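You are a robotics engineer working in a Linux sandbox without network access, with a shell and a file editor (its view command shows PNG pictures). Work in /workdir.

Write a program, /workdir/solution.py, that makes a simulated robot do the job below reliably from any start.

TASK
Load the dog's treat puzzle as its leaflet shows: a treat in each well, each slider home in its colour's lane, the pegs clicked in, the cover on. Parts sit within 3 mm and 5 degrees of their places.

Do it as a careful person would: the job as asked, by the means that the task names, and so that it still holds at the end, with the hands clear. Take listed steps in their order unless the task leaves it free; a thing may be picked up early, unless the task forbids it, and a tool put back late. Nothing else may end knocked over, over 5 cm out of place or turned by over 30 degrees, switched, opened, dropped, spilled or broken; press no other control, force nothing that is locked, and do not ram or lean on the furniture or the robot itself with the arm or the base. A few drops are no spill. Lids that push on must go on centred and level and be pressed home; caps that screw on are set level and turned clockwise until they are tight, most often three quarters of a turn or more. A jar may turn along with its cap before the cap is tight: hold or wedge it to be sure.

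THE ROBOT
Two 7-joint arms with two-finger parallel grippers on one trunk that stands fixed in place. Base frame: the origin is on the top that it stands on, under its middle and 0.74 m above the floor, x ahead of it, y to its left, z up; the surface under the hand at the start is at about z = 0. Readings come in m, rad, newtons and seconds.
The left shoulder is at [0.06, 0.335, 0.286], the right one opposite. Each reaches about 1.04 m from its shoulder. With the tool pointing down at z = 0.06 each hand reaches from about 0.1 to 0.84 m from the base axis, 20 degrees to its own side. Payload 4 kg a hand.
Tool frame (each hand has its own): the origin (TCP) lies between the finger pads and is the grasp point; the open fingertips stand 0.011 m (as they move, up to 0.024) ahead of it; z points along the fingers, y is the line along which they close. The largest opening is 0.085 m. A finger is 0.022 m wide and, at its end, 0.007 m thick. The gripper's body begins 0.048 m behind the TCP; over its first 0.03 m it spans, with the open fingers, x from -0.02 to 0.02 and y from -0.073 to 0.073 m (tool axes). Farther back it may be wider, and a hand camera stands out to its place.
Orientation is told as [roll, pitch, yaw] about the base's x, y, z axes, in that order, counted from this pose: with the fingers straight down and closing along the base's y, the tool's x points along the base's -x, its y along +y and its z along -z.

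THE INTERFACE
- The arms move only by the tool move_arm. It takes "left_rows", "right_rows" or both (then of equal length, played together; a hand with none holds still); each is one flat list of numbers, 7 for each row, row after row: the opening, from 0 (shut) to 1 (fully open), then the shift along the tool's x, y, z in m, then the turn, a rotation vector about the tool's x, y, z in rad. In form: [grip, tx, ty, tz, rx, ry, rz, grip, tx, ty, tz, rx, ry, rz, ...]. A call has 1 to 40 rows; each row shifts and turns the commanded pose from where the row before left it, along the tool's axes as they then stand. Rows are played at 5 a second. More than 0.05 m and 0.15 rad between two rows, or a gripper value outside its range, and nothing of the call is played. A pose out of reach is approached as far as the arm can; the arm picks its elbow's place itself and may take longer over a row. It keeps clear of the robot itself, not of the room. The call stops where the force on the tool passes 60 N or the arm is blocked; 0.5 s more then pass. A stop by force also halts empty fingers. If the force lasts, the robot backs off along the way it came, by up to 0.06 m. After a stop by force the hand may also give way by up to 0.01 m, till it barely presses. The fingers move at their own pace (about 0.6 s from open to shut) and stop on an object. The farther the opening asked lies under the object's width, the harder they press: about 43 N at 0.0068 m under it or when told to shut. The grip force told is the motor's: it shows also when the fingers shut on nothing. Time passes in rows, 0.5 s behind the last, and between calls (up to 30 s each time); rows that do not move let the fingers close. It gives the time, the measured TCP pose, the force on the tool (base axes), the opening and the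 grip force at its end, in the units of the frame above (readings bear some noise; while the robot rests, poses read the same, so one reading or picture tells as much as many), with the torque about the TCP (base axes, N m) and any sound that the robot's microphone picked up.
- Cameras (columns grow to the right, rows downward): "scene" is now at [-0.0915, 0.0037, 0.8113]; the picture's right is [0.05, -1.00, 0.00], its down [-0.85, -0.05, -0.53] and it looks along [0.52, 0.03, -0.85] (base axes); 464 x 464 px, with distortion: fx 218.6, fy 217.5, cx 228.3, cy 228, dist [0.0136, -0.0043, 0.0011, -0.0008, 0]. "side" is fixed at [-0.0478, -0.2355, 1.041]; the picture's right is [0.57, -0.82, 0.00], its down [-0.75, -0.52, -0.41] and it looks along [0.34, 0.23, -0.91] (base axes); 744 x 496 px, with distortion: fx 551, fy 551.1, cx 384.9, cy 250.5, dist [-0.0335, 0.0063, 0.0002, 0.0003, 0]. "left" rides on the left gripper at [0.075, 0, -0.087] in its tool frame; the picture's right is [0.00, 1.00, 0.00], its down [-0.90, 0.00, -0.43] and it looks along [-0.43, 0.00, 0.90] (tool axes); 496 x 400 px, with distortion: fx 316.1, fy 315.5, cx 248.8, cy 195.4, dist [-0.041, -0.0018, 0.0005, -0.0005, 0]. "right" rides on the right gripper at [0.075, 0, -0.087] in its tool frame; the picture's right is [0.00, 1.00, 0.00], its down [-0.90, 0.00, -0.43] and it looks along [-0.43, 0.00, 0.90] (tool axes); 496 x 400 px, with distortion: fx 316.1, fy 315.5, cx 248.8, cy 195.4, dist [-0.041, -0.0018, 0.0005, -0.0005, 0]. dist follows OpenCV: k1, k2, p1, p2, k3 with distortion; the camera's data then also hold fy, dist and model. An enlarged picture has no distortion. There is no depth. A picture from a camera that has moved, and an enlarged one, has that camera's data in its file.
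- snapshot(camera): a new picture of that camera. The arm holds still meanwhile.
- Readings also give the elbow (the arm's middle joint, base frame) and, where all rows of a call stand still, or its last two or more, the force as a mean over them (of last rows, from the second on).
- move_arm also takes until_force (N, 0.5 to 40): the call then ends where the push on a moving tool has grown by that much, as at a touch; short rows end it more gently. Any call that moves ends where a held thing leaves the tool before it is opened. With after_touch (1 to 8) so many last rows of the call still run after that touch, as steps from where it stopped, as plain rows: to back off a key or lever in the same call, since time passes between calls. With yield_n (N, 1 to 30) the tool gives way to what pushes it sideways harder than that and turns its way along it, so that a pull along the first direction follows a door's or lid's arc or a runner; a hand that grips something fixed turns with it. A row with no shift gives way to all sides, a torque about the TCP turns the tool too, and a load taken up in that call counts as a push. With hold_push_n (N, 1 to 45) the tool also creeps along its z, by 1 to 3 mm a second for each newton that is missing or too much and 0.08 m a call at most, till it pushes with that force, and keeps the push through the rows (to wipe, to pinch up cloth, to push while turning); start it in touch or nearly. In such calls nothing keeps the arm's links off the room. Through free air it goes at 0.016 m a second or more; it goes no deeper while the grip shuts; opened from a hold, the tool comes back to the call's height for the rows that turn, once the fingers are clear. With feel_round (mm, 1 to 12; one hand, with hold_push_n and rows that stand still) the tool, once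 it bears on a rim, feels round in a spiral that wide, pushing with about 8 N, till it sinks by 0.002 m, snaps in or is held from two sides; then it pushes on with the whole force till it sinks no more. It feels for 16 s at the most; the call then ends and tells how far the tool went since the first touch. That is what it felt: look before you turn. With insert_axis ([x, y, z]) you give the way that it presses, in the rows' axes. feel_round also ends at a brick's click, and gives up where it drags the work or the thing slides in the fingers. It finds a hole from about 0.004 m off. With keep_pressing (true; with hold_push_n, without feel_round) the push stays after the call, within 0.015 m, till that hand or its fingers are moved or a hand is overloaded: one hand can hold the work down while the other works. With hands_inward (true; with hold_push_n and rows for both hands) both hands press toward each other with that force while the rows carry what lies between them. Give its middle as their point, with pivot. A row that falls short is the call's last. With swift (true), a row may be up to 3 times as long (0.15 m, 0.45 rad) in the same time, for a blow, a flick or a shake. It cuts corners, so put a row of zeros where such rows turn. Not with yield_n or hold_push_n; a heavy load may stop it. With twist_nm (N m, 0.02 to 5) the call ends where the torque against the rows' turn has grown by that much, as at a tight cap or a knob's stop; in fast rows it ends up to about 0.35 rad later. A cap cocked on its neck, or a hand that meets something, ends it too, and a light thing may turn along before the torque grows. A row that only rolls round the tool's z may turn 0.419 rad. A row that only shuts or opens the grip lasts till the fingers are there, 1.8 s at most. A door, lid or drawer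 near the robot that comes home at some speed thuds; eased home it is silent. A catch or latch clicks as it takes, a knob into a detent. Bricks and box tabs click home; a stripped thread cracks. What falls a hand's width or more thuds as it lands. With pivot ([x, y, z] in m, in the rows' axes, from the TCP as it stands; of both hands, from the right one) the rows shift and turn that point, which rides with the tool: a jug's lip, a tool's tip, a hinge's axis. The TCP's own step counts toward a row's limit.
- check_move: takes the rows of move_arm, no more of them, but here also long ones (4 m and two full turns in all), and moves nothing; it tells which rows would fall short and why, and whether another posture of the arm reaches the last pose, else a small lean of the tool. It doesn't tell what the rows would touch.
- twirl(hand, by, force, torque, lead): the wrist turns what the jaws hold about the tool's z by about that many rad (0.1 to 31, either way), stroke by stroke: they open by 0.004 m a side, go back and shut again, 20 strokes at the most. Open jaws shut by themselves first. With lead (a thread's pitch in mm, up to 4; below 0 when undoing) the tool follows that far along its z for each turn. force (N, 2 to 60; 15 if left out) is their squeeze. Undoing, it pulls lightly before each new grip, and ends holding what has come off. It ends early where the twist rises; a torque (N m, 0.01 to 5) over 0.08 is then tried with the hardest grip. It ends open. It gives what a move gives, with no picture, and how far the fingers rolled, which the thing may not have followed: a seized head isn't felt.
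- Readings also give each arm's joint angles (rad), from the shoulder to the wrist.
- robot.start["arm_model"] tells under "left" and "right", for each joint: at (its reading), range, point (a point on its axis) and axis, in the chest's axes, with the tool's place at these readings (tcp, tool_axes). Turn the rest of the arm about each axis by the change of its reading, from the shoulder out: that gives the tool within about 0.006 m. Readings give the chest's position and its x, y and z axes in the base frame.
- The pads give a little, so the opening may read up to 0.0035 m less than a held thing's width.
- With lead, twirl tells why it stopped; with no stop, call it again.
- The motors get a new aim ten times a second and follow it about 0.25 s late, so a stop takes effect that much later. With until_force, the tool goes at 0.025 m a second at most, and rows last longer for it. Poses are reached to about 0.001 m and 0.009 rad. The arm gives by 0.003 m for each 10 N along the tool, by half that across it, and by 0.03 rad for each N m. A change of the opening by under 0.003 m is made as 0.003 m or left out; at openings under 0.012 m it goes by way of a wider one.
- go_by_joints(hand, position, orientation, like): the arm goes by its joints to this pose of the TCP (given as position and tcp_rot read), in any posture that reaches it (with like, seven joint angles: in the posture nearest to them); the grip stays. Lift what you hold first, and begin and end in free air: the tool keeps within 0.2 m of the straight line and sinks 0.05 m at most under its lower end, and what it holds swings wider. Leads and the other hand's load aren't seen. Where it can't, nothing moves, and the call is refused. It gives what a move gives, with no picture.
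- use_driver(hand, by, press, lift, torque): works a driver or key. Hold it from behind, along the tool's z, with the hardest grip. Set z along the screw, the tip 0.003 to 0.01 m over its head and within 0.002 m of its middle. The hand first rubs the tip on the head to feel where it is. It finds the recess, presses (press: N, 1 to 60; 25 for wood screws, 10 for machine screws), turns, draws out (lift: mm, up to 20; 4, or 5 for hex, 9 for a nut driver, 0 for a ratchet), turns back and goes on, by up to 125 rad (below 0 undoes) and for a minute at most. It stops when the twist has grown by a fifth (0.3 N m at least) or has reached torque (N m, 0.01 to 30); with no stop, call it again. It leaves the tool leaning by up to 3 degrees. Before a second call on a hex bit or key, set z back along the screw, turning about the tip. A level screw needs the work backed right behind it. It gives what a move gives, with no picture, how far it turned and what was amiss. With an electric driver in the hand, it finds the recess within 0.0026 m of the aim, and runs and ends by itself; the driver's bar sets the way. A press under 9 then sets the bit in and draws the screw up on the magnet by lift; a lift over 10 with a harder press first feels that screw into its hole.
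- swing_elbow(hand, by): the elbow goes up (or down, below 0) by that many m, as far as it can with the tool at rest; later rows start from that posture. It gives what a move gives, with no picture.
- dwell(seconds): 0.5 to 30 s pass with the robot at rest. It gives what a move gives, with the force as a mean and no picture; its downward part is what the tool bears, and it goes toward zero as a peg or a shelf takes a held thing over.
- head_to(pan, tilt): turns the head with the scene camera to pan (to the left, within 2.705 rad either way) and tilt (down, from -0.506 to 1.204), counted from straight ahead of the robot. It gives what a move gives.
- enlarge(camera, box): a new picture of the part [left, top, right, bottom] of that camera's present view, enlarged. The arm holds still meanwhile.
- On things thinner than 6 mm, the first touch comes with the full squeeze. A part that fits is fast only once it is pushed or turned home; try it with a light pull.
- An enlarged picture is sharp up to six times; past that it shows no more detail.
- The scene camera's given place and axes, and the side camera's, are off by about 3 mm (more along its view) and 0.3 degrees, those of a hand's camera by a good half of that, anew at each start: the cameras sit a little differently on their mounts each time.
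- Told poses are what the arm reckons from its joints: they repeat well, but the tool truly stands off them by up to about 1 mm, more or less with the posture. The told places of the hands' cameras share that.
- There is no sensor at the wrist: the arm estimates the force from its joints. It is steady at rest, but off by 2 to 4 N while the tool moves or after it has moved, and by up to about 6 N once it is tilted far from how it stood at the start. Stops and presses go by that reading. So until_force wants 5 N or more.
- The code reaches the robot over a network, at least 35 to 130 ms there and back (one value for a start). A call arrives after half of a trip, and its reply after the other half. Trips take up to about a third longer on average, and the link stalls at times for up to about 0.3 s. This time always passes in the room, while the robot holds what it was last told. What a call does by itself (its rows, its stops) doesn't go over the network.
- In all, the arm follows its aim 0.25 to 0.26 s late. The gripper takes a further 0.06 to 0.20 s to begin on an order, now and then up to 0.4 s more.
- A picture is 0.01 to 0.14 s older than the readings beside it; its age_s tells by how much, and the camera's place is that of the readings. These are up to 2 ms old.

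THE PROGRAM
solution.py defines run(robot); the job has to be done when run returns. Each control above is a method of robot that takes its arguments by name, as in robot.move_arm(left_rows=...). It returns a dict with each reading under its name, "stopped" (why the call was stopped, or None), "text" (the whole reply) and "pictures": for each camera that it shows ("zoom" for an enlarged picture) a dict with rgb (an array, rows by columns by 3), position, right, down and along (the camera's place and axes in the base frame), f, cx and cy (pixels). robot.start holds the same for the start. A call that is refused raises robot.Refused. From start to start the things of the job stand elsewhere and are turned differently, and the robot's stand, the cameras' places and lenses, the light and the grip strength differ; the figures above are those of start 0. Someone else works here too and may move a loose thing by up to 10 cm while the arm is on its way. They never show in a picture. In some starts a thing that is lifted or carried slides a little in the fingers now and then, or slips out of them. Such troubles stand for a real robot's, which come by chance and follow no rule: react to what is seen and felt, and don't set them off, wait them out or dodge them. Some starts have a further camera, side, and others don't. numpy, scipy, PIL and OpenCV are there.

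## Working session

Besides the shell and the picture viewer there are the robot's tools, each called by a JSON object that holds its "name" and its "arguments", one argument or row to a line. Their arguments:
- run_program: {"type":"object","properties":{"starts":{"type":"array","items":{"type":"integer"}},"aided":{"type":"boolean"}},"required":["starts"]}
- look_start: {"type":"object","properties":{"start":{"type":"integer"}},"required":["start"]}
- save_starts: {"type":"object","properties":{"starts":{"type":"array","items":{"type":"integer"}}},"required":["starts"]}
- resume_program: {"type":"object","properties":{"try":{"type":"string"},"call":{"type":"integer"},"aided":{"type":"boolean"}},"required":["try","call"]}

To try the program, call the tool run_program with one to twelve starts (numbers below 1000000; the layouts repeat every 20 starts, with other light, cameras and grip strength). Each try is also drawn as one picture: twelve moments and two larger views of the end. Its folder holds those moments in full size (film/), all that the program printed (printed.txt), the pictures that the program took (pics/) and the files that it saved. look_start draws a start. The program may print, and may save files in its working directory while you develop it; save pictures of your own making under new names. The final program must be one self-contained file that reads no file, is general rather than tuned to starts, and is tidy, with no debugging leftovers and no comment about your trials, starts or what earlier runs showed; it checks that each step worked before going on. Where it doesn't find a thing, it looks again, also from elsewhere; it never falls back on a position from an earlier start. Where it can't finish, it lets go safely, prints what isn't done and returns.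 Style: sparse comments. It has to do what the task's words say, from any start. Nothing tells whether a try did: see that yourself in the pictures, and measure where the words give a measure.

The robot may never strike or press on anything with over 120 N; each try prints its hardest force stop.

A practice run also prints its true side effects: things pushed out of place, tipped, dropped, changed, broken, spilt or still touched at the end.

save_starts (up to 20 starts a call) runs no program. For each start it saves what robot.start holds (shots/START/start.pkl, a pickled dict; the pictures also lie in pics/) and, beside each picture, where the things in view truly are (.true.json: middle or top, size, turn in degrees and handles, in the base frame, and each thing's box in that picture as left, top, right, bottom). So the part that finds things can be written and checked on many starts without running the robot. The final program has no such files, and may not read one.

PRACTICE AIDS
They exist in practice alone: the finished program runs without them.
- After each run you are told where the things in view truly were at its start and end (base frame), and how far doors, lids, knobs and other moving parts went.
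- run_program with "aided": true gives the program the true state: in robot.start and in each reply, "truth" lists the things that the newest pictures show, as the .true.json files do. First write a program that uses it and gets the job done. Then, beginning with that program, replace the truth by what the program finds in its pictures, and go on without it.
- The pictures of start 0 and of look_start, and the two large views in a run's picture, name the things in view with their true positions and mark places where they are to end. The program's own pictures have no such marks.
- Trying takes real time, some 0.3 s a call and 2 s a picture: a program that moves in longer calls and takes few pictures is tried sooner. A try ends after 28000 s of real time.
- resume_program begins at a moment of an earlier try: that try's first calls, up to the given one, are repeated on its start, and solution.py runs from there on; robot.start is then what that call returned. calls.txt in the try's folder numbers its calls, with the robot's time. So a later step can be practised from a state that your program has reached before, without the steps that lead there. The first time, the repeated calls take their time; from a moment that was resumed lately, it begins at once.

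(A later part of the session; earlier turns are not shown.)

```bash
cd /workdir && ls && cat mk.sh mkfinal.sh rep.sh && wc -l src/*.py && cat dev_t1.py | head -80
```

```text
__pycache__
all.txt
ba.pkl
ba.py
dev.py
dev_collect.py
dev_hooks.py
dev_t1.py
dev_x1.py
fake.py
fk.sh
fk2.py
geo.py
holds.pkl
kin0.py
lib0.py
mk.sh
mkfinal.sh
mont.py
mounts.pkl
pics
rep.sh
runs
shape.py
shots
solution.py
src
src_ctx3
src_ctx4
start0
sub.py
t1.py
t10.py
t11.py
t12.py
t13.py
t14.py
t15.py
t16.py
t17.py
t18.py
t19.py
t2.out
t2.py
t20.py
t3.out
t3.py
t4.py
t5.py
t6.py
t7.py
t8.py
t9.py
#!/bin/bash
cd /workdir; cat src/*.py dev_hooks.py $1 > solution.py; python3 -m pyflakes solution.py 2>/dev/null | grep -v redefinition | head; python3 -m py_compile solution.py
#!/bin/bash
cd /workdir; cat src/*.py | grep -v '^ *note(' > solution.py; python3 -m pyflakes solution.py; python3 -m py_compile solution.py; grep -n "LAST\|heard(\|traceback" solution.py; wc solution.py
#!/bin/bash
# rep.sh RUN : the notable lines of each try
for d in runs/$1*; do echo == $d; grep -E "$2down True|felt|pressed (32|45)|SETBACK|CRASH|thud|EVENT go|EVENT move_arm stopped.*(block|60|left the)" $d/notes.txt | sed 's/stopped in row.*got//; s/it found no way.*//; s/; the commanded pose is now the measured one//' | cut -c1-170 | head -${3:-40}; done
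   67 src/a_core.py
   78 src/b_view.py
  114 src/c_arm.py
  262 src/d_parts.py
  163 src/e_puzzle.py
  212 src/f_scene.py
  258 src/g_plan.py
  206 src/h_work.py
  291 src/i_job.py
 1651 total
SETBACKS_IN_A_ROW=4
```

```bash
cd /workdir && cat src/a_core.py src/b_view.py src/c_arm.py
```

```text
"""Loads the dog's treat puzzle: treats, sliders, pegs, cover. Lengths are in mm, angles in degrees."""
import collections
import contextlib
import copy
import itertools

import cv2
import numpy as np
from numpy.linalg import inv, norm
from scipy.ndimage import map_coordinates
from scipy.sparse.csgraph import dijkstra
from scipy.spatial.transform import Rotation


class Retry(Exception):
    """A step did not work; it may be tried again after a fresh look."""


# ---------------------------------------------------------------- frames

def frame(rotation=np.eye(3), origin=(0, 0, 0)):
    rotation, origin = np.asarray(rotation, float), np.asarray(origin, float)
    pose = np.zeros(np.broadcast_shapes(rotation.shape[:-2], origin.shape[:-1]) + (4, 4))
    pose[..., :3, :3], pose[..., :3, 3], pose[..., 3, 3] = rotation, origin, 1
    return pose


def shift(x=0, y=0, z=0):
    return frame(origin=np.stack(np.broadcast_arrays(x, y, z), -1))


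def turn(axis, degrees):
    angle = np.radians(degrees)
    i, j = {'x': (1, 2), 'y': (2, 0), 'z': (0, 1)}[axis]
    pose = frame(origin=np.zeros(np.shape(angle) + (3,)))
    pose[..., i, i] = pose[..., j, j] = np.cos(angle)
    pose[..., j, i], pose[..., i, j] = np.sin(angle), -np.sin(angle)
    return pose


def nudge(step):
    """The frame of a shift (mm) and a rotation vector (degrees)."""
    return frame(Rotation.from_rotvec(np.radians(step[3:6])).as_matrix(), step[:3])


def apply(pose, points):
    return points @ np.swapaxes(pose[..., :3, :3], -1, -2) + pose[..., None, :3, 3]


def origin(pose):
    return pose[..., :3, 3]


def tilt(pose):
    return np.degrees(np.arccos(np.clip(pose[..., 2, 2], -1, 1)))


def grid(*axes):
    return np.array(list(itertools.product(*axes)), float)


def ring(radius, z, count=48):
    angle = np.arange(count) * 2 * np.pi / count
    return np.c_[radius * np.cos(angle), radius * np.sin(angle), np.full(count, float(z))]


DOWN = np.diag([-1., 1., -1., 1.])


# ---------------------------------------------------------------- pictures

class View:
    """A picture with its camera; mount corrects the camera's told place."""

    def __init__(self, picture, mount=np.eye(4), tool=None, width=0.):
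        left, _, right = np.linalg.svd(np.array([picture['right'], picture['down'], picture['along']]).T)
        self.told = frame(left @ right, 1000 * np.array(picture['position']))
        self.pose = self.told @ mount
        self.focal = np.array([picture['f'], picture.get('fy', picture['f'])])
        self.centre = np.array([picture['cx'], picture['cy']])
        self.lens = np.array(picture.get('dist', np.zeros(5)), float)
        self.rgb = cv2.GaussianBlur(np.asarray(picture['rgb'], np.float32), (0, 0), 0.8)
        red, green, blue = np.moveaxis(np.log(self.rgb + 4), -1, 0)
        self.redness, self.warmth = red - green, green - blue
        self.hue, self.saturation, _ = np.moveaxis(cv2.cvtColor(self.rgb / 255, cv2.COLOR_RGB2HSV), -1, 0)
        self.clear, self.puzzle = np.ones(self.rgb.shape[:2], np.uint8), None
        if tool is not None:
            for piece in finger_pieces(width):
                self.hide(apply(tool, piece))

    def project(self, points):
        local = (points - origin(self.pose)) @ self.pose[:3, :3]
        x, y = np.moveaxis(local[..., :2] / np.maximum(local[..., 2:], 1), -1, 0)
        k1, k2, p1, p2, k3 = self.lens
        r = np.minimum(x * x + y * y, 2)
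        gain = 1 + r * (k1 + r * (k2 + r * k3)) + 2 * (p1 * y + p2 * x)
        return np.stack([x * gain + p2 * r, y * gain + p1 * r], -1) * self.focal + self.centre

    def rays(self, pixels):
        flat = cv2.undistortPoints((np.reshape(pixels, (-1, 1, 2)) - self.centre) / self.focal, np.eye(3), self.lens)
        rays = np.c_[flat[:, 0], np.ones(len(flat))] @ self.pose[:3, :3].T
        return rays / norm(rays, axis=1, keepdims=True)

    def locate(self, pixels, height):
        rays = self.rays(pixels)
        return origin(self.pose) + rays * ((height - self.pose[2, 3]) / rays[:, 2:])

    def scale(self, point):
        """Pixels per mm at that point."""
        return self.focal[0] / ((point - origin(self.pose)) @ self.pose[:3, 2])

    def silhouette(self, *pieces):
        mask = np.zeros_like(self.clear)
        for piece in pieces:
            hull = cv2.convexHull(np.clip(16 * self.project(piece), -1e6, 1e6).astype(np.int32))
            cv2.fillConvexPoly(mask, hull, 1, shift=4)
        return mask

    def hide(self, piece):
        depth = (piece - origin(self.pose)) @ self.pose[:3, 2] - 30
        ahead, behind = depth > 0, depth <= 0
        if ahead.any():
            share = depth[ahead, None] / (depth[ahead, None] - depth[behind])
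            cut = piece[ahead, None] + share[..., None] * (piece[behind] - piece[ahead, None])
            self.clear[self.silhouette(np.r_[piece[ahead], cut.reshape(-1, 3)]) > 0] = 0

    def sample(self, image, pixels, order=1):
        where = [pixels[..., 1], pixels[..., 0]]
        if image.ndim == 2:
            return map_coordinates(image, where, order=order)
        return np.stack([map_coordinates(image[..., k], where, order=order) for k in range(image.shape[2])], -1)

    def sees(self, pixels):
        return self.sample(self.clear, pixels, 0) > 0


def finger_pieces(width):
    tip, pieces = fingertip(width), []
    for side in (-1, 1):
        inner = width / 2 - 1
        pad = grid((-12.5, 12.5), (inner, inner + 11), (tip + 1.5, tip - 40))
        back = grid((-13, 13), (inner + 5, inner + 16), (tip - 5, tip - 40))
        link = grid((-21, 21), (inner, inner + 34), (tip - 42, -62))
        pieces += [piece * [1, side, 1] for piece in (pad, back, np.r_[link, back[back[:, 2] < tip - 30]])]
    return pieces


# ---------------------------------------------------------------- arms

UPPER_ARM, FOREARM, HAND = 420.8, 314.4, 309.5
JOINT_LOW = np.array([-120, -120, -170, 10, -160, -110, -158])
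JOINT_HIGH = np.array([120, 120, 170, 142, 160, 110, 158])
FULL_OPENING = 85.


def fingertip(width):
    """How far the fingertips stand ahead of the TCP."""
    return np.sqrt(57 ** 2 - (width / 2 - 6) ** 2) - 32.7


class Arm:
    def __init__(self, robot, name):
        self.robot, self.name = robot, name
        self.side = 1 if name == 'left' else -1
        self.shoulder = 1000 * np.array(robot.start['chest position']) + [60, 330 * self.side, 0]
        self.signs = np.array([-self.side, 1, self.side, 1, self.side, 1, self.side])
        self.opening, self.snaps = FULL_OPENING, 0
        self.mount, self.calibrated = np.eye(4), False
        self.read(robot.start)
        self.camera = View(robot.start['pictures'][name])
        self.camera.pose = inv(self.pose) @ self.camera.told

    def read(self, reply):
        def get(key):
            return np.array(reply[f'{self.name}_{key}'])
        self.pose = frame(Rotation.from_euler('xyz', get('tcp_rot')).as_matrix(), 1000 * get('position')) @ DOWN
        self.joints = np.degrees(get('joint angles'))
        self.width, self.force = 1000 * get('width'), get('ft_force')
        self.snaps += 'snap' in reply['text']
        return reply

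    def forward(self, joints):
        """The elbow, the wrist and the tool's pose."""
        q = np.moveaxis(joints * self.signs, -1, 0)
        elbow = frame(origin=self.shoulder) @ turn('z', q[0]) @ turn('y', q[1]) @ shift(z=UPPER_ARM)
        wrist = elbow @ turn('z', q[2]) @ turn('y', q[3]) @ shift(z=FOREARM)
        tool = wrist @ turn('z', q[4]) @ turn('y', q[5]) @ turn('z', q[6] + 180) @ shift(z=HAND)
        return origin(elbow), origin(wrist), tool

    def inverse(self, pose, near=None):
        """Joints with the elbow up that reach the pose; NaN where there are none."""
        x, y, z = np.moveaxis(origin(pose @ shift(z=-HAND)) - self.shoulder, -1, 0)
        reach = np.sqrt(x * x + y * y + z * z)
        bend = np.arccos(np.clip((reach ** 2 - UPPER_ARM ** 2 - FOREARM ** 2) / (2 * UPPER_ARM * FOREARM), -1, 1))
        lift = np.arccos(z / reach) - np.arctan2(FOREARM * np.sin(bend), UPPER_ARM + FOREARM * np.cos(bend))
        swing = np.arctan2(y, x)
        m = turn('y', -np.degrees(lift + bend)) @ turn('z', -np.degrees(swing)) @ pose
        first = np.degrees(np.stack([swing, lift, 0 * x, bend, np.arctan2(m[..., 1, 2], m[..., 0, 2]),
                                     np.arccos(np.clip(m[..., 2, 2], -1, 1)),
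                                     np.arctan2(-m[..., 2, 1], m[..., 2, 0])], -1))
        both = np.stack([first, first * [1, 1, 1, 1, 1, -1, 1] + [0, 0, 0, 0, 180, 0, 180]]) * self.signs
        both = (both + 180) % 360 - 180
        cost = norm(both - (self.joints if near is None else near), axis=-1) + np.abs(both[..., 4])
        cost[((both < JOINT_LOW) | (both > JOINT_HIGH)).any(-1)] = np.inf
        best = np.where((cost[0] <= cost[1])[..., None], both[0], both[1])
        return np.where(np.isfinite(cost.min(0))[..., None], best, np.nan)

    def swing(self, joints, splits=3):
        """A move by the joints, in halves where the robot refuses the whole."""
        pose = self.forward(joints)[2]
        try:
            reply = self.read(self.robot.go_by_joints(
                hand=self.name, position=(origin(pose) / 1000).tolist(), like=np.radians(joints).tolist(),
                orientation=Rotation.from_matrix((pose @ DOWN)[:3, :3]).as_euler('xyz').tolist()))
        except self.robot.Refused as refusal:
            note('refused', self.name, self.joints, joints, refusal)
            if not splits:
                raise Retry(f'the {self.name} arm cannot go there: {refusal}')
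            self.swing((self.joints + joints) / 2, splits - 1)
            return self.swing(joints, splits - 1)
        if reply['stopped']:
            raise Retry(reply['stopped'])

    def play(self, rows, **options):
        rows = [float(v) for row in rows for v in (self.opening / FULL_OPENING, *row)]
        return self.read(self.robot.move_arm(**{f'{self.name}_rows': rows}, **options))

    def line(self, goal, speed=80, **options):
        """A straight move at so many mm a second."""
        step = inv(self.pose) @ goal
        spin = Rotation.from_matrix(step[:3, :3]).as_rotvec()
        count = int(np.clip(np.ceil(max(norm(origin(step)) * 5 / speed, norm(spin) / 0.08)), 1, 38))
        shifts = Rotation.from_rotvec(np.outer(np.arange(count), -spin / count)).apply(origin(step) / count / 1000)
        return self.play([(*s, *spin / count) for s in shifts], **options)

    def grip(self, opening):
        self.opening = float(np.clip(opening, 0, FULL_OPENING))
        return self.play(np.zeros((3, 6)))

    def reach(self, goal, speed=60, within=0.6):
        """A straight move that ends precisely."""
        for _ in range(3):
            if norm(origin(self.pose - goal)) > within and self.line(goal, speed)['stopped']:
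                raise Retry(f'the {self.name} hand met something')
        if norm(origin(self.pose - goal)) > 2.5:
            raise Retry(f'the {self.name} hand falls short')

    def look(self, point=None, half=50):
        """A picture from the hand: all of it, or enlarged to so many mm about a point."""
        if point is None:
            picture = self.robot.snapshot(camera=self.name)['pictures'][self.name]
        else:
            local = apply(inv(self.pose), np.array([point]))[0]
            size = np.array(self.camera.clear.shape[::-1])
            extent = size / 2 * np.clip(2 * half * self.camera.scale(local) / size[1], 1 / 6, 0.98)
            middle = np.clip(self.camera.project(local), extent, size - extent)
            box = np.r_[np.ceil(middle - extent), np.floor(middle + extent)].astype(int).tolist()
            picture = self.robot.enlarge(camera=self.name, box=box)['pictures']['zoom']
        return View(picture, self.mount, self.pose, self.width)
```

```bash
cd /workdir && cat src/d_parts.py src/e_puzzle.py
```

```text
# ---------------------------------------------------------------- parts and how they are seen

def lathe(*profile):
    return np.vstack([ring(radius, z) for radius, z in profile])


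def block(half, centre=(0, 0, 0), bevel=0.):
    corners = grid(*[(-1, 1)] * 3)
    return np.vstack([corners * (np.array(half) - bevel * (1 - keep)) for keep in np.eye(3)]) + centre


class Kind:
    """A part's convex pieces, about its middle and with z up as it sits in the puzzle."""

    def __init__(self, name, pieces, spot, grip_radius):
        self.name, self.pieces, self.spot, self.grip_radius = name, pieces, spot, grip_radius
        self.points = np.vstack(pieces)
        self.top = self.points[:, 2].max()
        self.radius = norm(self.points, axis=1).max()


TREAT = Kind('treat', [lathe((10.7, -8), (12.9, -5.6), (12.9, 5.6), (10.7, 8))], 7, 13)
PEG = Kind('peg', [lathe((10, -10), (11, -9), (11, 20), (7, 24)), lathe((3.8, -24), (5, -22.8), (5, -10))], 8, 11)
COVER = Kind('cover', [lathe((22.4, -24.5), (23.4, -23.3), (23.4, -3), (21.3, 3.5), (12, 7.5)), lathe((8, 7.5), (8, 22.5), (6, 24.5))], 16, 8)
SLIDERS = [Kind(f'{colour} slider', [block((22.5, 28, 3.5), (0, 0, -11.5), 1), lathe((9, -8), (9, 13), (7, 15))], 18, 9)
           for colour in ('red', 'yellow', 'blue')]
RED, YELLOW, BLUE = SLIDERS


def hue_near(view, hue, within):
    return 4 - 4 * np.abs((view.hue - hue + 180) % 360 - 180) / within


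def cues(view, kind):
    """Two scores per pixel, positive where it may be of that kind. The first is judged against the surroundings."""
    if kind is TREAT:
        return (view.redness - 0.35) / 0.07, hue_near(view, 32, 13)
    if kind is YELLOW:
        return (view.hue - 32) / 3.5, np.minimum(hue_near(view, 40, 18), (view.saturation - 0.35) / 0.08)
    if kind is PEG:
        return (view.redness + 0.01) / 0.06, np.minimum((0.41 - view.saturation) / 0.06, (view.rgb[..., 0] - 40) / 15)
    hue, within, least = {RED: (0, 19, 0.12), BLUE: (213, 24, 0.15), COVER: (298, 44, 0.12)}[kind]
    return np.full_like(view.hue, 2), np.minimum(hue_near(view, hue, within), (view.saturation - least) / 0.08)


def tint(view, kind):
    lead, gate = cues(view, kind)
    return np.where((gate > 0) & (view.clear > 0), lead.clip(-2, 6), -2).astype(np.float32)


def disc(radius):
    return cv2.getStructuringElement(cv2.MORPH_ELLIPSE, (2 * int(radius) + 1,) * 2)


def spots(score, scale, kind):
    """How well a patch of the kind's size stands out from what is around it."""
    soft = cv2.GaussianBlur(score.astype(np.float32), (0, 0), 1.5 * scale)
    inner = cv2.erode(soft, disc(0.7 * kind.spot * scale))
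    outer = np.sort([cv2.warpAffine(soft, np.c_[np.eye(2), step], soft.shape[::-1], borderValue=-2)
                     for step in ring((kind.radius + 5) * scale, 0, 12)[:, :2]], 0)
    return np.minimum(inner, inner - outer[-3])


def likeness_to(view, kind, core):
    """How much (-1 to 1) each pixel looks like the part that the core shows."""
    lead, gate = cues(view, kind)
    return np.where(view.clear > 0, np.minimum(lead - max(0, np.median(lead[core]) - 1.2), gate).clip(-1, 1), -1)


def segment(view, kind, near, within=25):
    """The likeness of each pixel to the part that shows nearest to a point, and its blob."""
    scale = view.scale(near)
    shrink = min(1, 1 / scale)
    standing = spots(cv2.resize(tint(view, kind), None, fx=shrink, fy=shrink, interpolation=cv2.INTER_AREA), scale * shrink, kind)
    pixels = np.dstack(np.indices(standing.shape)[::-1]).reshape(-1, 2) / shrink
    off = norm(pixels - view.project(near), axis=1) / scale / within
    peak = np.argmax(np.minimum(standing.ravel(), 1.5) - 0.5 * off - 9 * (off > 1))
    core, around = (cv2.circle(np.zeros_like(view.clear), tuple(pixels[peak].astype(int)), int(radius * scale), 1, -1) > 0
                    for radius in (kind.spot, 1.6 * kind.radius))
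    likeness = likeness_to(view, kind, core)
    solid = cv2.morphologyEx((likeness > 0).astype(np.uint8), cv2.MORPH_OPEN, disc(max(1, 2 * scale)))
    labels = cv2.connectedComponents(solid & around)[1]
    votes = np.bincount(labels[core], minlength=2)[1:]
    if standing.flat[peak] < 0.1 or not votes.any():
        raise Retry(f'no {kind.name} is seen there')
    return likeness, labels == 1 + votes.argmax()


def outline(view, kind, pose, spacing=1.5):
    """Points of the part's outlines in its own frame, their normals in the picture, and which face the background."""
    placed = [apply(pose, piece) for piece in kind.pieces]
    pixels = [view.project(piece).astype(np.float32) for piece in placed]
    hulls = [cv2.convexHull(piece, returnPoints=False)[:, 0] for piece in pixels]
    depths = [norm(piece.mean(0) - origin(view.pose)) for piece in placed]
    step, found = spacing * view.scale(origin(pose)), []
    for k, hull in enumerate(hulls):
        loop = np.r_[hull, hull[0]]
        sides = np.diff(pixels[k][loop], axis=0)
        length = np.r_[0, np.cumsum(norm(sides, axis=1))]
        marks = np.arange(step / 2, length[-1], step)
        points = np.c_[tuple(np.interp(marks, length, column) for column in kind.pieces[k][loop].T)]
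        normals = sides[np.searchsorted(length, marks) - 1] @ [[0, -1], [1, 0]]
        outer, shown = np.ones((2, len(marks)), bool)
        for j in set(range(len(hulls))) - {k}:
            outer = np.array([cv2.pointPolygonTest(pixels[j][hulls[j]], tuple(p), True) < -1
                              for p in view.project(apply(pose, points))])
            shown = outer | (depths[k] < depths[j] and kind is not PEG)
        found.append((points[shown], (normals / norm(normals, axis=1, keepdims=True))[shown], outer[shown]))
    return [np.concatenate(column) for column in zip(*found)]


def snap_to_edges(view, pixels, normals, reach, likeness=None, outer=1):
    """The best edge along each normal, how strong it is, and whether that stretch is in sight."""
    offsets = np.arange(-np.ceil(reach) - 2, np.ceil(reach) + 2.1, 0.5)
    lines = pixels[:, None] + offsets[:, None] * normals[:, None]
    colour = view.sample(view.rgb, lines)
    change = norm((colour[:, 6:-2] - colour[:, 2:-6]) / (colour.mean(1, keepdims=True) + 10), axis=-1)
    strength = change / (change + 0.15)
    if likeness is not None:
        like = view.sample(likeness, lines)
        strength += np.reshape(outer, (-1, 1)) * np.clip(like[:, :-8] - like[:, 8:], -0.3, 1) * (0.3 + 0.7 * strength)
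    offsets = offsets[4:-4]
    best = np.argmax(strength * (1 - 0.25 * (offsets / offsets[-1]) ** 2), 1)
    rows, inner = np.arange(len(best)), np.clip(best, 1, len(offsets) - 2)
    before, at, after = (strength[rows, inner + k] for k in (-1, 0, 1))
    fine = np.clip((after - before) / np.maximum(2 * at - before - after, 1e-6) / 4, -0.25, 0.25)
    return pixels + (offsets[best] + fine)[:, None] * normals, strength[rows, best] * (best == inner), view.sees(lines).all(1)


def robust_solve(misfit, start, weights, tolerance):
    """Gauss-Newton with Cauchy weights, and a unit prior about zero on each unknown."""
    x, eye = np.array(start, float), np.eye(len(start))
    slope = (np.stack([misfit(x + 1e-3 * e) for e in eye], 1) - misfit(x)[:, None]) / 1e-3
    for _ in range(4):
        error = misfit(x)
        weighted = slope.T * weights / (tolerance ** 2 + error ** 2)
        x -= np.linalg.solve(weighted @ slope + eye, weighted @ error + x)
    return x


def fit_part(kind, views, likenesses, guess, slack, axes=np.eye(4), reaches=(7, 5, 3.5, 2.5, 1.5, 1)):
    """Moves the guess, by about slack along and about the axes, until its outlines lie on edges."""
    pivot = frame(axes[:3, :3], origin(guess))

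    def posed(x):
        return pivot @ nudge(x * slack) @ inv(pivot) @ guess

    def misfit(x):
        pose = posed(x)
        return np.concatenate([np.sum((view.project(apply(pose, points)) - edges) * normals, 1) / scale
                               for view, scale, points, normals, edges, *_ in seen])

    x = np.zeros(6)
    for reach in reaches:
        pose, seen = posed(x), []
        for view, likeness in zip(views, likenesses):
            points, normals, outer = outline(view, kind, pose)
            scale = view.scale(origin(pose))
            edges, strength, ok = snap_to_edges(view, view.project(apply(pose, points)), normals, reach * scale, likeness, outer)
            if view.puzzle is not None:
                ok &= in_sight(view, view.puzzle, apply(inv(view.puzzle) @ pose, points))
            seen.append((view, scale, points[ok], normals[ok], edges[ok], outer[ok], strength[ok]))
        weights = np.concatenate([entry[-1] for entry in seen]).clip(0, 1)
        if len(weights) < 10:
            return guess, 0.
        x = robust_solve(misfit, x, weights, max(0.3, reach / 3))
    outer = np.concatenate([entry[-2] for entry in seen])
    return posed(x), float(np.sum(np.where(outer, 1, 0.5) * weights / (1 + (misfit(x) / 0.5) ** 4)) / max(outer.sum(), 10))


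def refit_part(kind, views, guess, slack, axes=np.eye(4), reaches=(7, 5, 3, 2, 1, 0.7)):
    """The same for a part whose pose is roughly known; by edges alone where its colour does not show."""
    likenesses = []
    for view in views:
        core = view.silhouette(*(apply(guess, piece) for piece in kind.pieces)) & view.clear > 0
        likeness = likeness_to(view, kind, core) if core.any() else None
        likenesses.append(likeness if core.any() and np.mean(likeness[core] > 0) > 0.4 else None)
    return fit_part(kind, views, likenesses, guess, np.array(slack), axes, reaches) if views else (guess, 0.)


def fit_held(kind, view, tool, gripped):
    """A held part's pose in the tool's frame. It may have slid or pivoted, and its gloss mirrors other colours."""
    slack, fits = np.array([0.25, 1, 0.6, 0.1, 0.6, 5 * (kind in SLIDERS)]), []
    slides = ((0, 0), (-2, 2.5), (2, 2.5), (0, 5), (-4, 5), (4, 5), (0, 8))
    turns = [(0, 0), (10, 0), (-10, 0)] + [(0, spin) for spin in (6, -6, 13, -13) if kind in SLIDERS]
    for (x, z), (pitch, spin) in itertools.product(slides, turns):
        guess = tool @ shift(x, 0, z + 15) @ turn('y', pitch) @ shift(z=-15) @ gripped @ turn('z', spin)
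        pose, quality = fit_part(kind, [view], [None], guess, slack, tool, (3, 2, 1.2, 0.7))
        pose = inv(tool) @ pose
        fits.append((quality - 0.03 * norm(origin(pose - gripped)[::2]) - 0.012 * abs(pitch), pose, quality))
    return max(fits, key=lambda fit: fit[0])[1:]


def triangulate(views, pixels, near):
    """The point nearest to the rays through these pixels, drawn slightly towards near."""
    left, right = 1e-3 * np.eye(3), 1e-3 * np.array(near, float)
    for view, pixel in zip(views, pixels):
        ray = view.rays(pixel)[0]
        across = np.eye(3) - np.outer(ray, ray)
        left, right = left + across, right + across @ origin(view.pose)
    return np.linalg.solve(left, right)


def attitudes(kind):
    """Groups of ways that the part may lie, each about the middle of its silhouette."""
    if kind in SLIDERS:
        groups = [grid(range(0, 180, 15), (0,), (0,)), grid(range(0, 360, 15), (18,), (0,)),
                  grid(range(0, 360, 15), (18,), (90,)), grid(range(0, 360, 15), (140,), (0, 90))]
    else:
        leans = {TREAT: (25, 45, 68, 90), PEG: (90, 115, 70), COVER: (20, 90)}[kind]
        groups = [np.zeros((1, 3))] + [grid(range(0, 360, 12 if kind is PEG else 24), (lean,), (0,)) for lean in leans]
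        groups += [grid((0,), (180,), (0,))] * (kind is PEG)
    anchor = {TREAT: 0, PEG: -4, COVER: 3}.get(kind, 9)
    return [turn('z', g[:, 0]) @ turn('y', g[:, 1]) @ turn('z', g[:, 2]) @ shift(z=anchor) for g in groups]


def overlap(kind, views, blobs, pose):
    shapes = [view.silhouette(*(apply(pose, piece) for piece in kind.pieces)) & view.clear for view in views]
    return np.mean([np.count_nonzero(shape & blob) / np.count_nonzero(shape | blob) for shape, blob in zip(shapes, blobs)])


def find_pose(kind, views, near, doubt, effort=4):
    """The pose of a loose part that the pictures show near a point, and the quality of the fit (0 to 1)."""
    usable = []
    for view in views:
        try:
            usable.append((view, *segment(view, kind, near)))
        except Retry:
            pass
    if len(usable) < min(2, len(views)) or not usable:
        raise Retry(f'no {kind.name} is seen there')
    views, likenesses, blobs = zip(*usable)
    centre = shift(*triangulate(views, [np.argwhere(blob).mean(0)[::-1] for blob in blobs], near))
    if len(views) == 1:
        centre = shift(*views[0].locate(views[0].project(origin(centre)), near[2])[0])
    if norm(origin(centre) - near) > 60:
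        raise Retry(f'the pictures do not agree on the {kind.name}')
    fits = []

    def attempt(guess, level):
        slack = np.array([8, 8, 8 if len(views) > 1 else 2, 20 * (not level), 20 * (not level), 20])
        pose, edges = fit_part(kind, views, likenesses, guess, slack)
        fits.append((0.6 * edges + 0.4 * overlap(kind, views, blobs, pose) + 0.05 * level - doubt(kind, pose), pose))

    ranked = [sorted(((overlap(kind, views, blobs, pose), k, pose) for pose in centre @ group), key=lambda entry: -entry[0])
              for k, group in enumerate(attitudes(kind))]
    starts = sorted((entry for group in ranked for entry in group[:3]), key=lambda entry: -entry[0])
    attempt(ranked[0][0][2], True)
    for _, k, guess in starts[:2 + 2 * effort]:
        attempt(guess, k == 0)
    random = np.random.default_rng(0)
    for _ in range(10 * effort):
        quality, best = max(fits, key=lambda fit: fit[0])
        if quality > 0.88:
            break
        k = random.integers(len(ranked) - 1)
        guess = ranked[k][random.integers(len(ranked[k]))][2]
        attempt(frame(guess[:3, :3], origin(guess if random.random() < 0.5 else best) + random.normal(0, 3, 3) * [1, 1, 0]), k == 0)
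    quality, pose = max(fits, key=lambda fit: fit[0])
    return pose, quality


# ---------------------------------------------------------------- the puzzle, in its own frame

LANES = (-93., -31., 31.)
DOT_Y, HOLE_Y, WELL_Y, LIP_Y, END_Y = -54.5, 0.5, 43.5, -22.5, 72.5
WELL_FLOOR, LANE_FLOOR, PUZZLE_TOP = 7., 26., 38.
WELLS = [(x, WELL_Y) for x in (*LANES, 96.)]
UP, ALONG = np.array([0, 0, 1.]), np.array([0, 1., 0])


class Place:
    """Where a part belongs. Its last stretch there runs along way, and is so long."""

    def __init__(self, name, kind, home, way=-UP, stretch=0):
        self.name, self.kind, self.home, self.way, self.stretch = name, kind, np.array(home), way, stretch

    def short_by(self, point):
        return (self.home - point) @ self.way

    def nearest(self, point):
        return self.home - self.way * np.clip(self.short_by(point), 0, self.stretch)


STEPS = [[Place(f'a treat in well {k + 1}', TREAT, (x, y, 15)) for k, (x, y) in enumerate(WELLS)],
         [Place(f'the {kind.name} home', kind, (x, 44, 41), ALONG, 112) for kind, x in zip(SLIDERS, LANES)],
         [Place(f'the peg behind the {kind.name}', PEG, (x, HOLE_Y, 36), -UP, 10.5) for kind, x in zip(SLIDERS, LANES)],
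         [Place('the cover on', COVER, (*WELLS[3], 50.5), -UP, 8)]]
PLACES = [place for step in STEPS for place in step]


def puzzle_height(x, y):
    off_lane = np.min([np.abs(x - lane) for lane in LANES], 0)
    sunk = (off_lane < np.where(y < LIP_Y, 23, 18)) & (y < END_Y) | (np.hypot(x - WELLS[3][0], y - WELL_Y) < 24)
    height = np.where(sunk, LANE_FLOOR, PUZZLE_TOP)
    height[np.min([np.hypot(x - well, y - WELL_Y) for well, _ in WELLS], 0) < 16] = WELL_FLOOR
    return height * ((np.abs(x) < 130) & (np.abs(y) < 87.5))


def puzzle_edges():
    """Points on the puzzle's edges, their directions, and which lie on ovals: wells, holes, dots and the paw print."""
    ovals = [(*WELLS[3], PUZZLE_TOP, 24, 24)] + [(x, y, LANE_FLOOR, 16.1, 16.1) for x, y in WELLS]
    ovals += [(92.1, -51.3, PUZZLE_TOP, 11.9, 11.1)]
    ovals += [(92.1 + x, y, PUZZLE_TOP, 5, 6.9) for x, y in ((-17.5, -39.55), (-7, -28.65), (7, -28.65), (17.5, -39.55))]
    lines = [(-128, 87.5, 128, 87.5), (-130, -85, -130, 85), (130, -85, 130, 85), (56, -87.5, 128, -87.5)]
    for x in LANES:
        ovals += [(x, DOT_Y, LANE_FLOOR, 13.5, 13.5), (x, HOLE_Y, LANE_FLOOR, 5, 5)]
        lines += [(x - 16, END_Y, x + 16, END_Y)]
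        for side in (-1, 1):
            lines += [(x + 17.9 * side, LIP_Y, x + 17.9 * side, END_Y), (x + 22.9 * side, -86, x + 22.9 * side, LIP_Y)]
    edges = []
    for x, y, z, half_x, half_y in ovals:
        axes = np.array([half_x, half_y, 0])
        edges += [(p * axes + [x, y, z], np.cross(p, UP) * axes / half_x, True) for p in ring(1, 0, 10 + int(1.5 * half_x))]
    for x0, y0, x1, y1 in lines:
        start, span = np.array([x0, y0, PUZZLE_TOP]), np.array([x1 - x0, y1 - y0, 0])
        edges += [(start + span * s / norm(span), span / norm(span), False) for s in np.arange(3, norm(span) - 2, 6)]
    return [np.array(column) for column in zip(*edges)]


EDGE_POINTS, EDGE_WAYS, EDGE_ROUND = puzzle_edges()


def in_sight(view, puzzle, points):
    """Which points the puzzle's own rims do not hide."""
    eye, shown = apply(inv(puzzle), origin(view.pose)[None])[0], np.ones(len(points), bool)
    for level, margin in ((LANE_FLOOR, 0.5), (PUZZLE_TOP, 1.5)):
        rim = points + (eye - points) * (level - points[:, 2:]) / (eye[2] - points[:, 2:])
        free = np.all([puzzle_height(*(rim + step)[:, :2].T) < level for step in ring(margin, 0, 4)], 0)
        shown &= free | (points[:, 2] > level - 1)
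    return shown


def match_puzzle(view, pose, reach):
    """Puzzle edges in sight, and the picture's edges that go with them. Straight ones are easily mistaken from afar."""
    use = in_sight(view, pose, EDGE_POINTS) & view.sees(view.project(apply(pose, EDGE_POINTS)))
    if reach > 1.5 and np.count_nonzero(use & EDGE_ROUND) > 50:
        use &= EDGE_ROUND
    points = EDGE_POINTS[use]
    pixels = view.project(apply(pose, points))
    normals = (view.project(apply(pose, points + EDGE_WAYS[use])) - pixels) @ [[0, -1], [1, 0]]
    normals /= norm(normals, axis=1, keepdims=True) + 1e-9
    scale = view.scale(apply(pose, points.mean(0, keepdims=True) if use.any() else EDGE_POINTS[:1]))[0]
    edges, strength, ok = snap_to_edges(view, pixels, normals, reach * scale)
    return points[ok], normals[ok] / scale, edges[ok], strength[ok]


def fit_puzzle(views, guess, slack=(6, 6, 1, 0, 0, 3), mount_slack=np.zeros(6), reaches=(6, 4, 3, 2, 1.2, 1, 0.8)):
    """The puzzle's pose, a correction to the camera's mount, and the quality of the fit."""
    def unpack(x):
        moved, mount = [copy.copy(view) for view in views], nudge(x[6:] * mount_slack)
        for view in moved:
            view.pose = view.pose @ mount
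        return moved, guess @ nudge(x[:6] * slack), mount

    def misfit(x):
        moved, pose, _ = unpack(x)
        return np.concatenate([np.sum((view.project(apply(pose, points)) - edges) * normals, 1)
                               for view, (points, normals, edges, _) in zip(moved, seen)])

    x = np.zeros(12)
    for reach in reaches:
        moved, pose, _ = unpack(x)
        seen = [match_puzzle(view, pose, reach) for view in moved]
        weights = np.concatenate([entry[-1] for entry in seen])
        if len(weights) < 20:
            return guess, np.eye(4), 0.
        x = robust_solve(misfit, x, weights / 20, max(0.3, reach / 3))
    return (*unpack(x)[1:], float(np.mean(weights / (1 + (misfit(x) / 0.5) ** 4))))


def find_puzzle(views, last=None):
    """Tries where it last was, and each pair of coloured patches that lie as its dots do."""
    def dots(kind):
        found = []
        for view in views:
            _, _, stats, centres = cv2.connectedComponentsWithStats((tint(view, kind) > 0).astype(np.uint8))
            for area, centre in zip(stats[1:, cv2.CC_STAT_AREA], centres[1:]):
                point = view.locate(centre, LANE_FLOOR)[0]
                if 150 < area / view.scale(point) ** 2 < 800:
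                    found.append(point)
        return found

    guesses, fits = [] if last is None else [last], []
    for (x0, firsts), (x1, seconds) in itertools.combinations(zip(LANES, map(dots, SLIDERS)), 2):
        for first, second in itertools.product(firsts, seconds):
            heading = np.degrees(np.arctan2(*(second - first)[1::-1]))
            guess = shift(*(first + second) / 2) @ turn('z', heading) @ shift(-(x0 + x1) / 2, -DOT_Y, -LANE_FLOOR)
            if abs(norm(second - first) / (x1 - x0) - 1) < 0.07 and all(norm(origin(guess - other)) > 3 for other in guesses):
                guesses.append(guess)
    for guess in guesses:
        view = min(views, key=lambda view: norm(view.project(origin(guess)) - view.centre + [0, 60]))
        fits.append(fit_puzzle([view], guess))
    pose, _, quality = max(fits, key=lambda fit: fit[2], default=(None, None, 0))
    if quality < 0.25:
        raise Retry('the puzzle is not seen')
    return shift(z=-pose[2, 3]) @ pose


def fit_in_well(place, views, puzzle):
    """A treat that lies flat in a well shows as a bright, red disc with a dark gap around it."""
    shifts = grid(range(-8, 9), range(-8, 9), (0,)) / 2
    centres = shifts[norm(shifts, axis=1) < 4.5] + place.home

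    def level(view, pattern):
        points = (centres[:, None] + pattern).reshape(-1, 3)
        shown = in_sight(view, puzzle, points).reshape(len(centres), -1)
        values = view.sample(np.log(view.rgb[..., 0] + 4) + 3 * view.redness, view.project(apply(puzzle, points)))
        return np.where(shown.sum(1) > 5, (values.reshape(shown.shape) * shown).sum(1) / (shown.sum(1) + 1e-9), np.nan)

    contrast = np.mean([np.nan_to_num(level(view, np.r_[ring(9, 8, 16), ring(4, 8, 6)]) - level(view, ring(14.2, 6, 32)))
                        for view in views], 0)
    return puzzle @ shift(*centres[contrast.argmax()]), 0.25 + contrast.max()


def fit_in_place(place, views, puzzle, near):
    """The pose of a part that sits on the last stretch to its place, and the quality of the fit."""
    kind, guess = place.kind, puzzle @ shift(*place.nearest(near))
    if kind is TREAT:
        return fit_in_well(place, views, puzzle)
    pose, quality = refit_part(kind, views, guess, np.r_[1.5 + 5 * np.abs(place.way), 3, 3, 2], puzzle)
    point = origin(inv(puzzle) @ pose)
    return pose, quality * (norm(point - place.nearest(point)) < 3 and tilt(pose) < 12)
```

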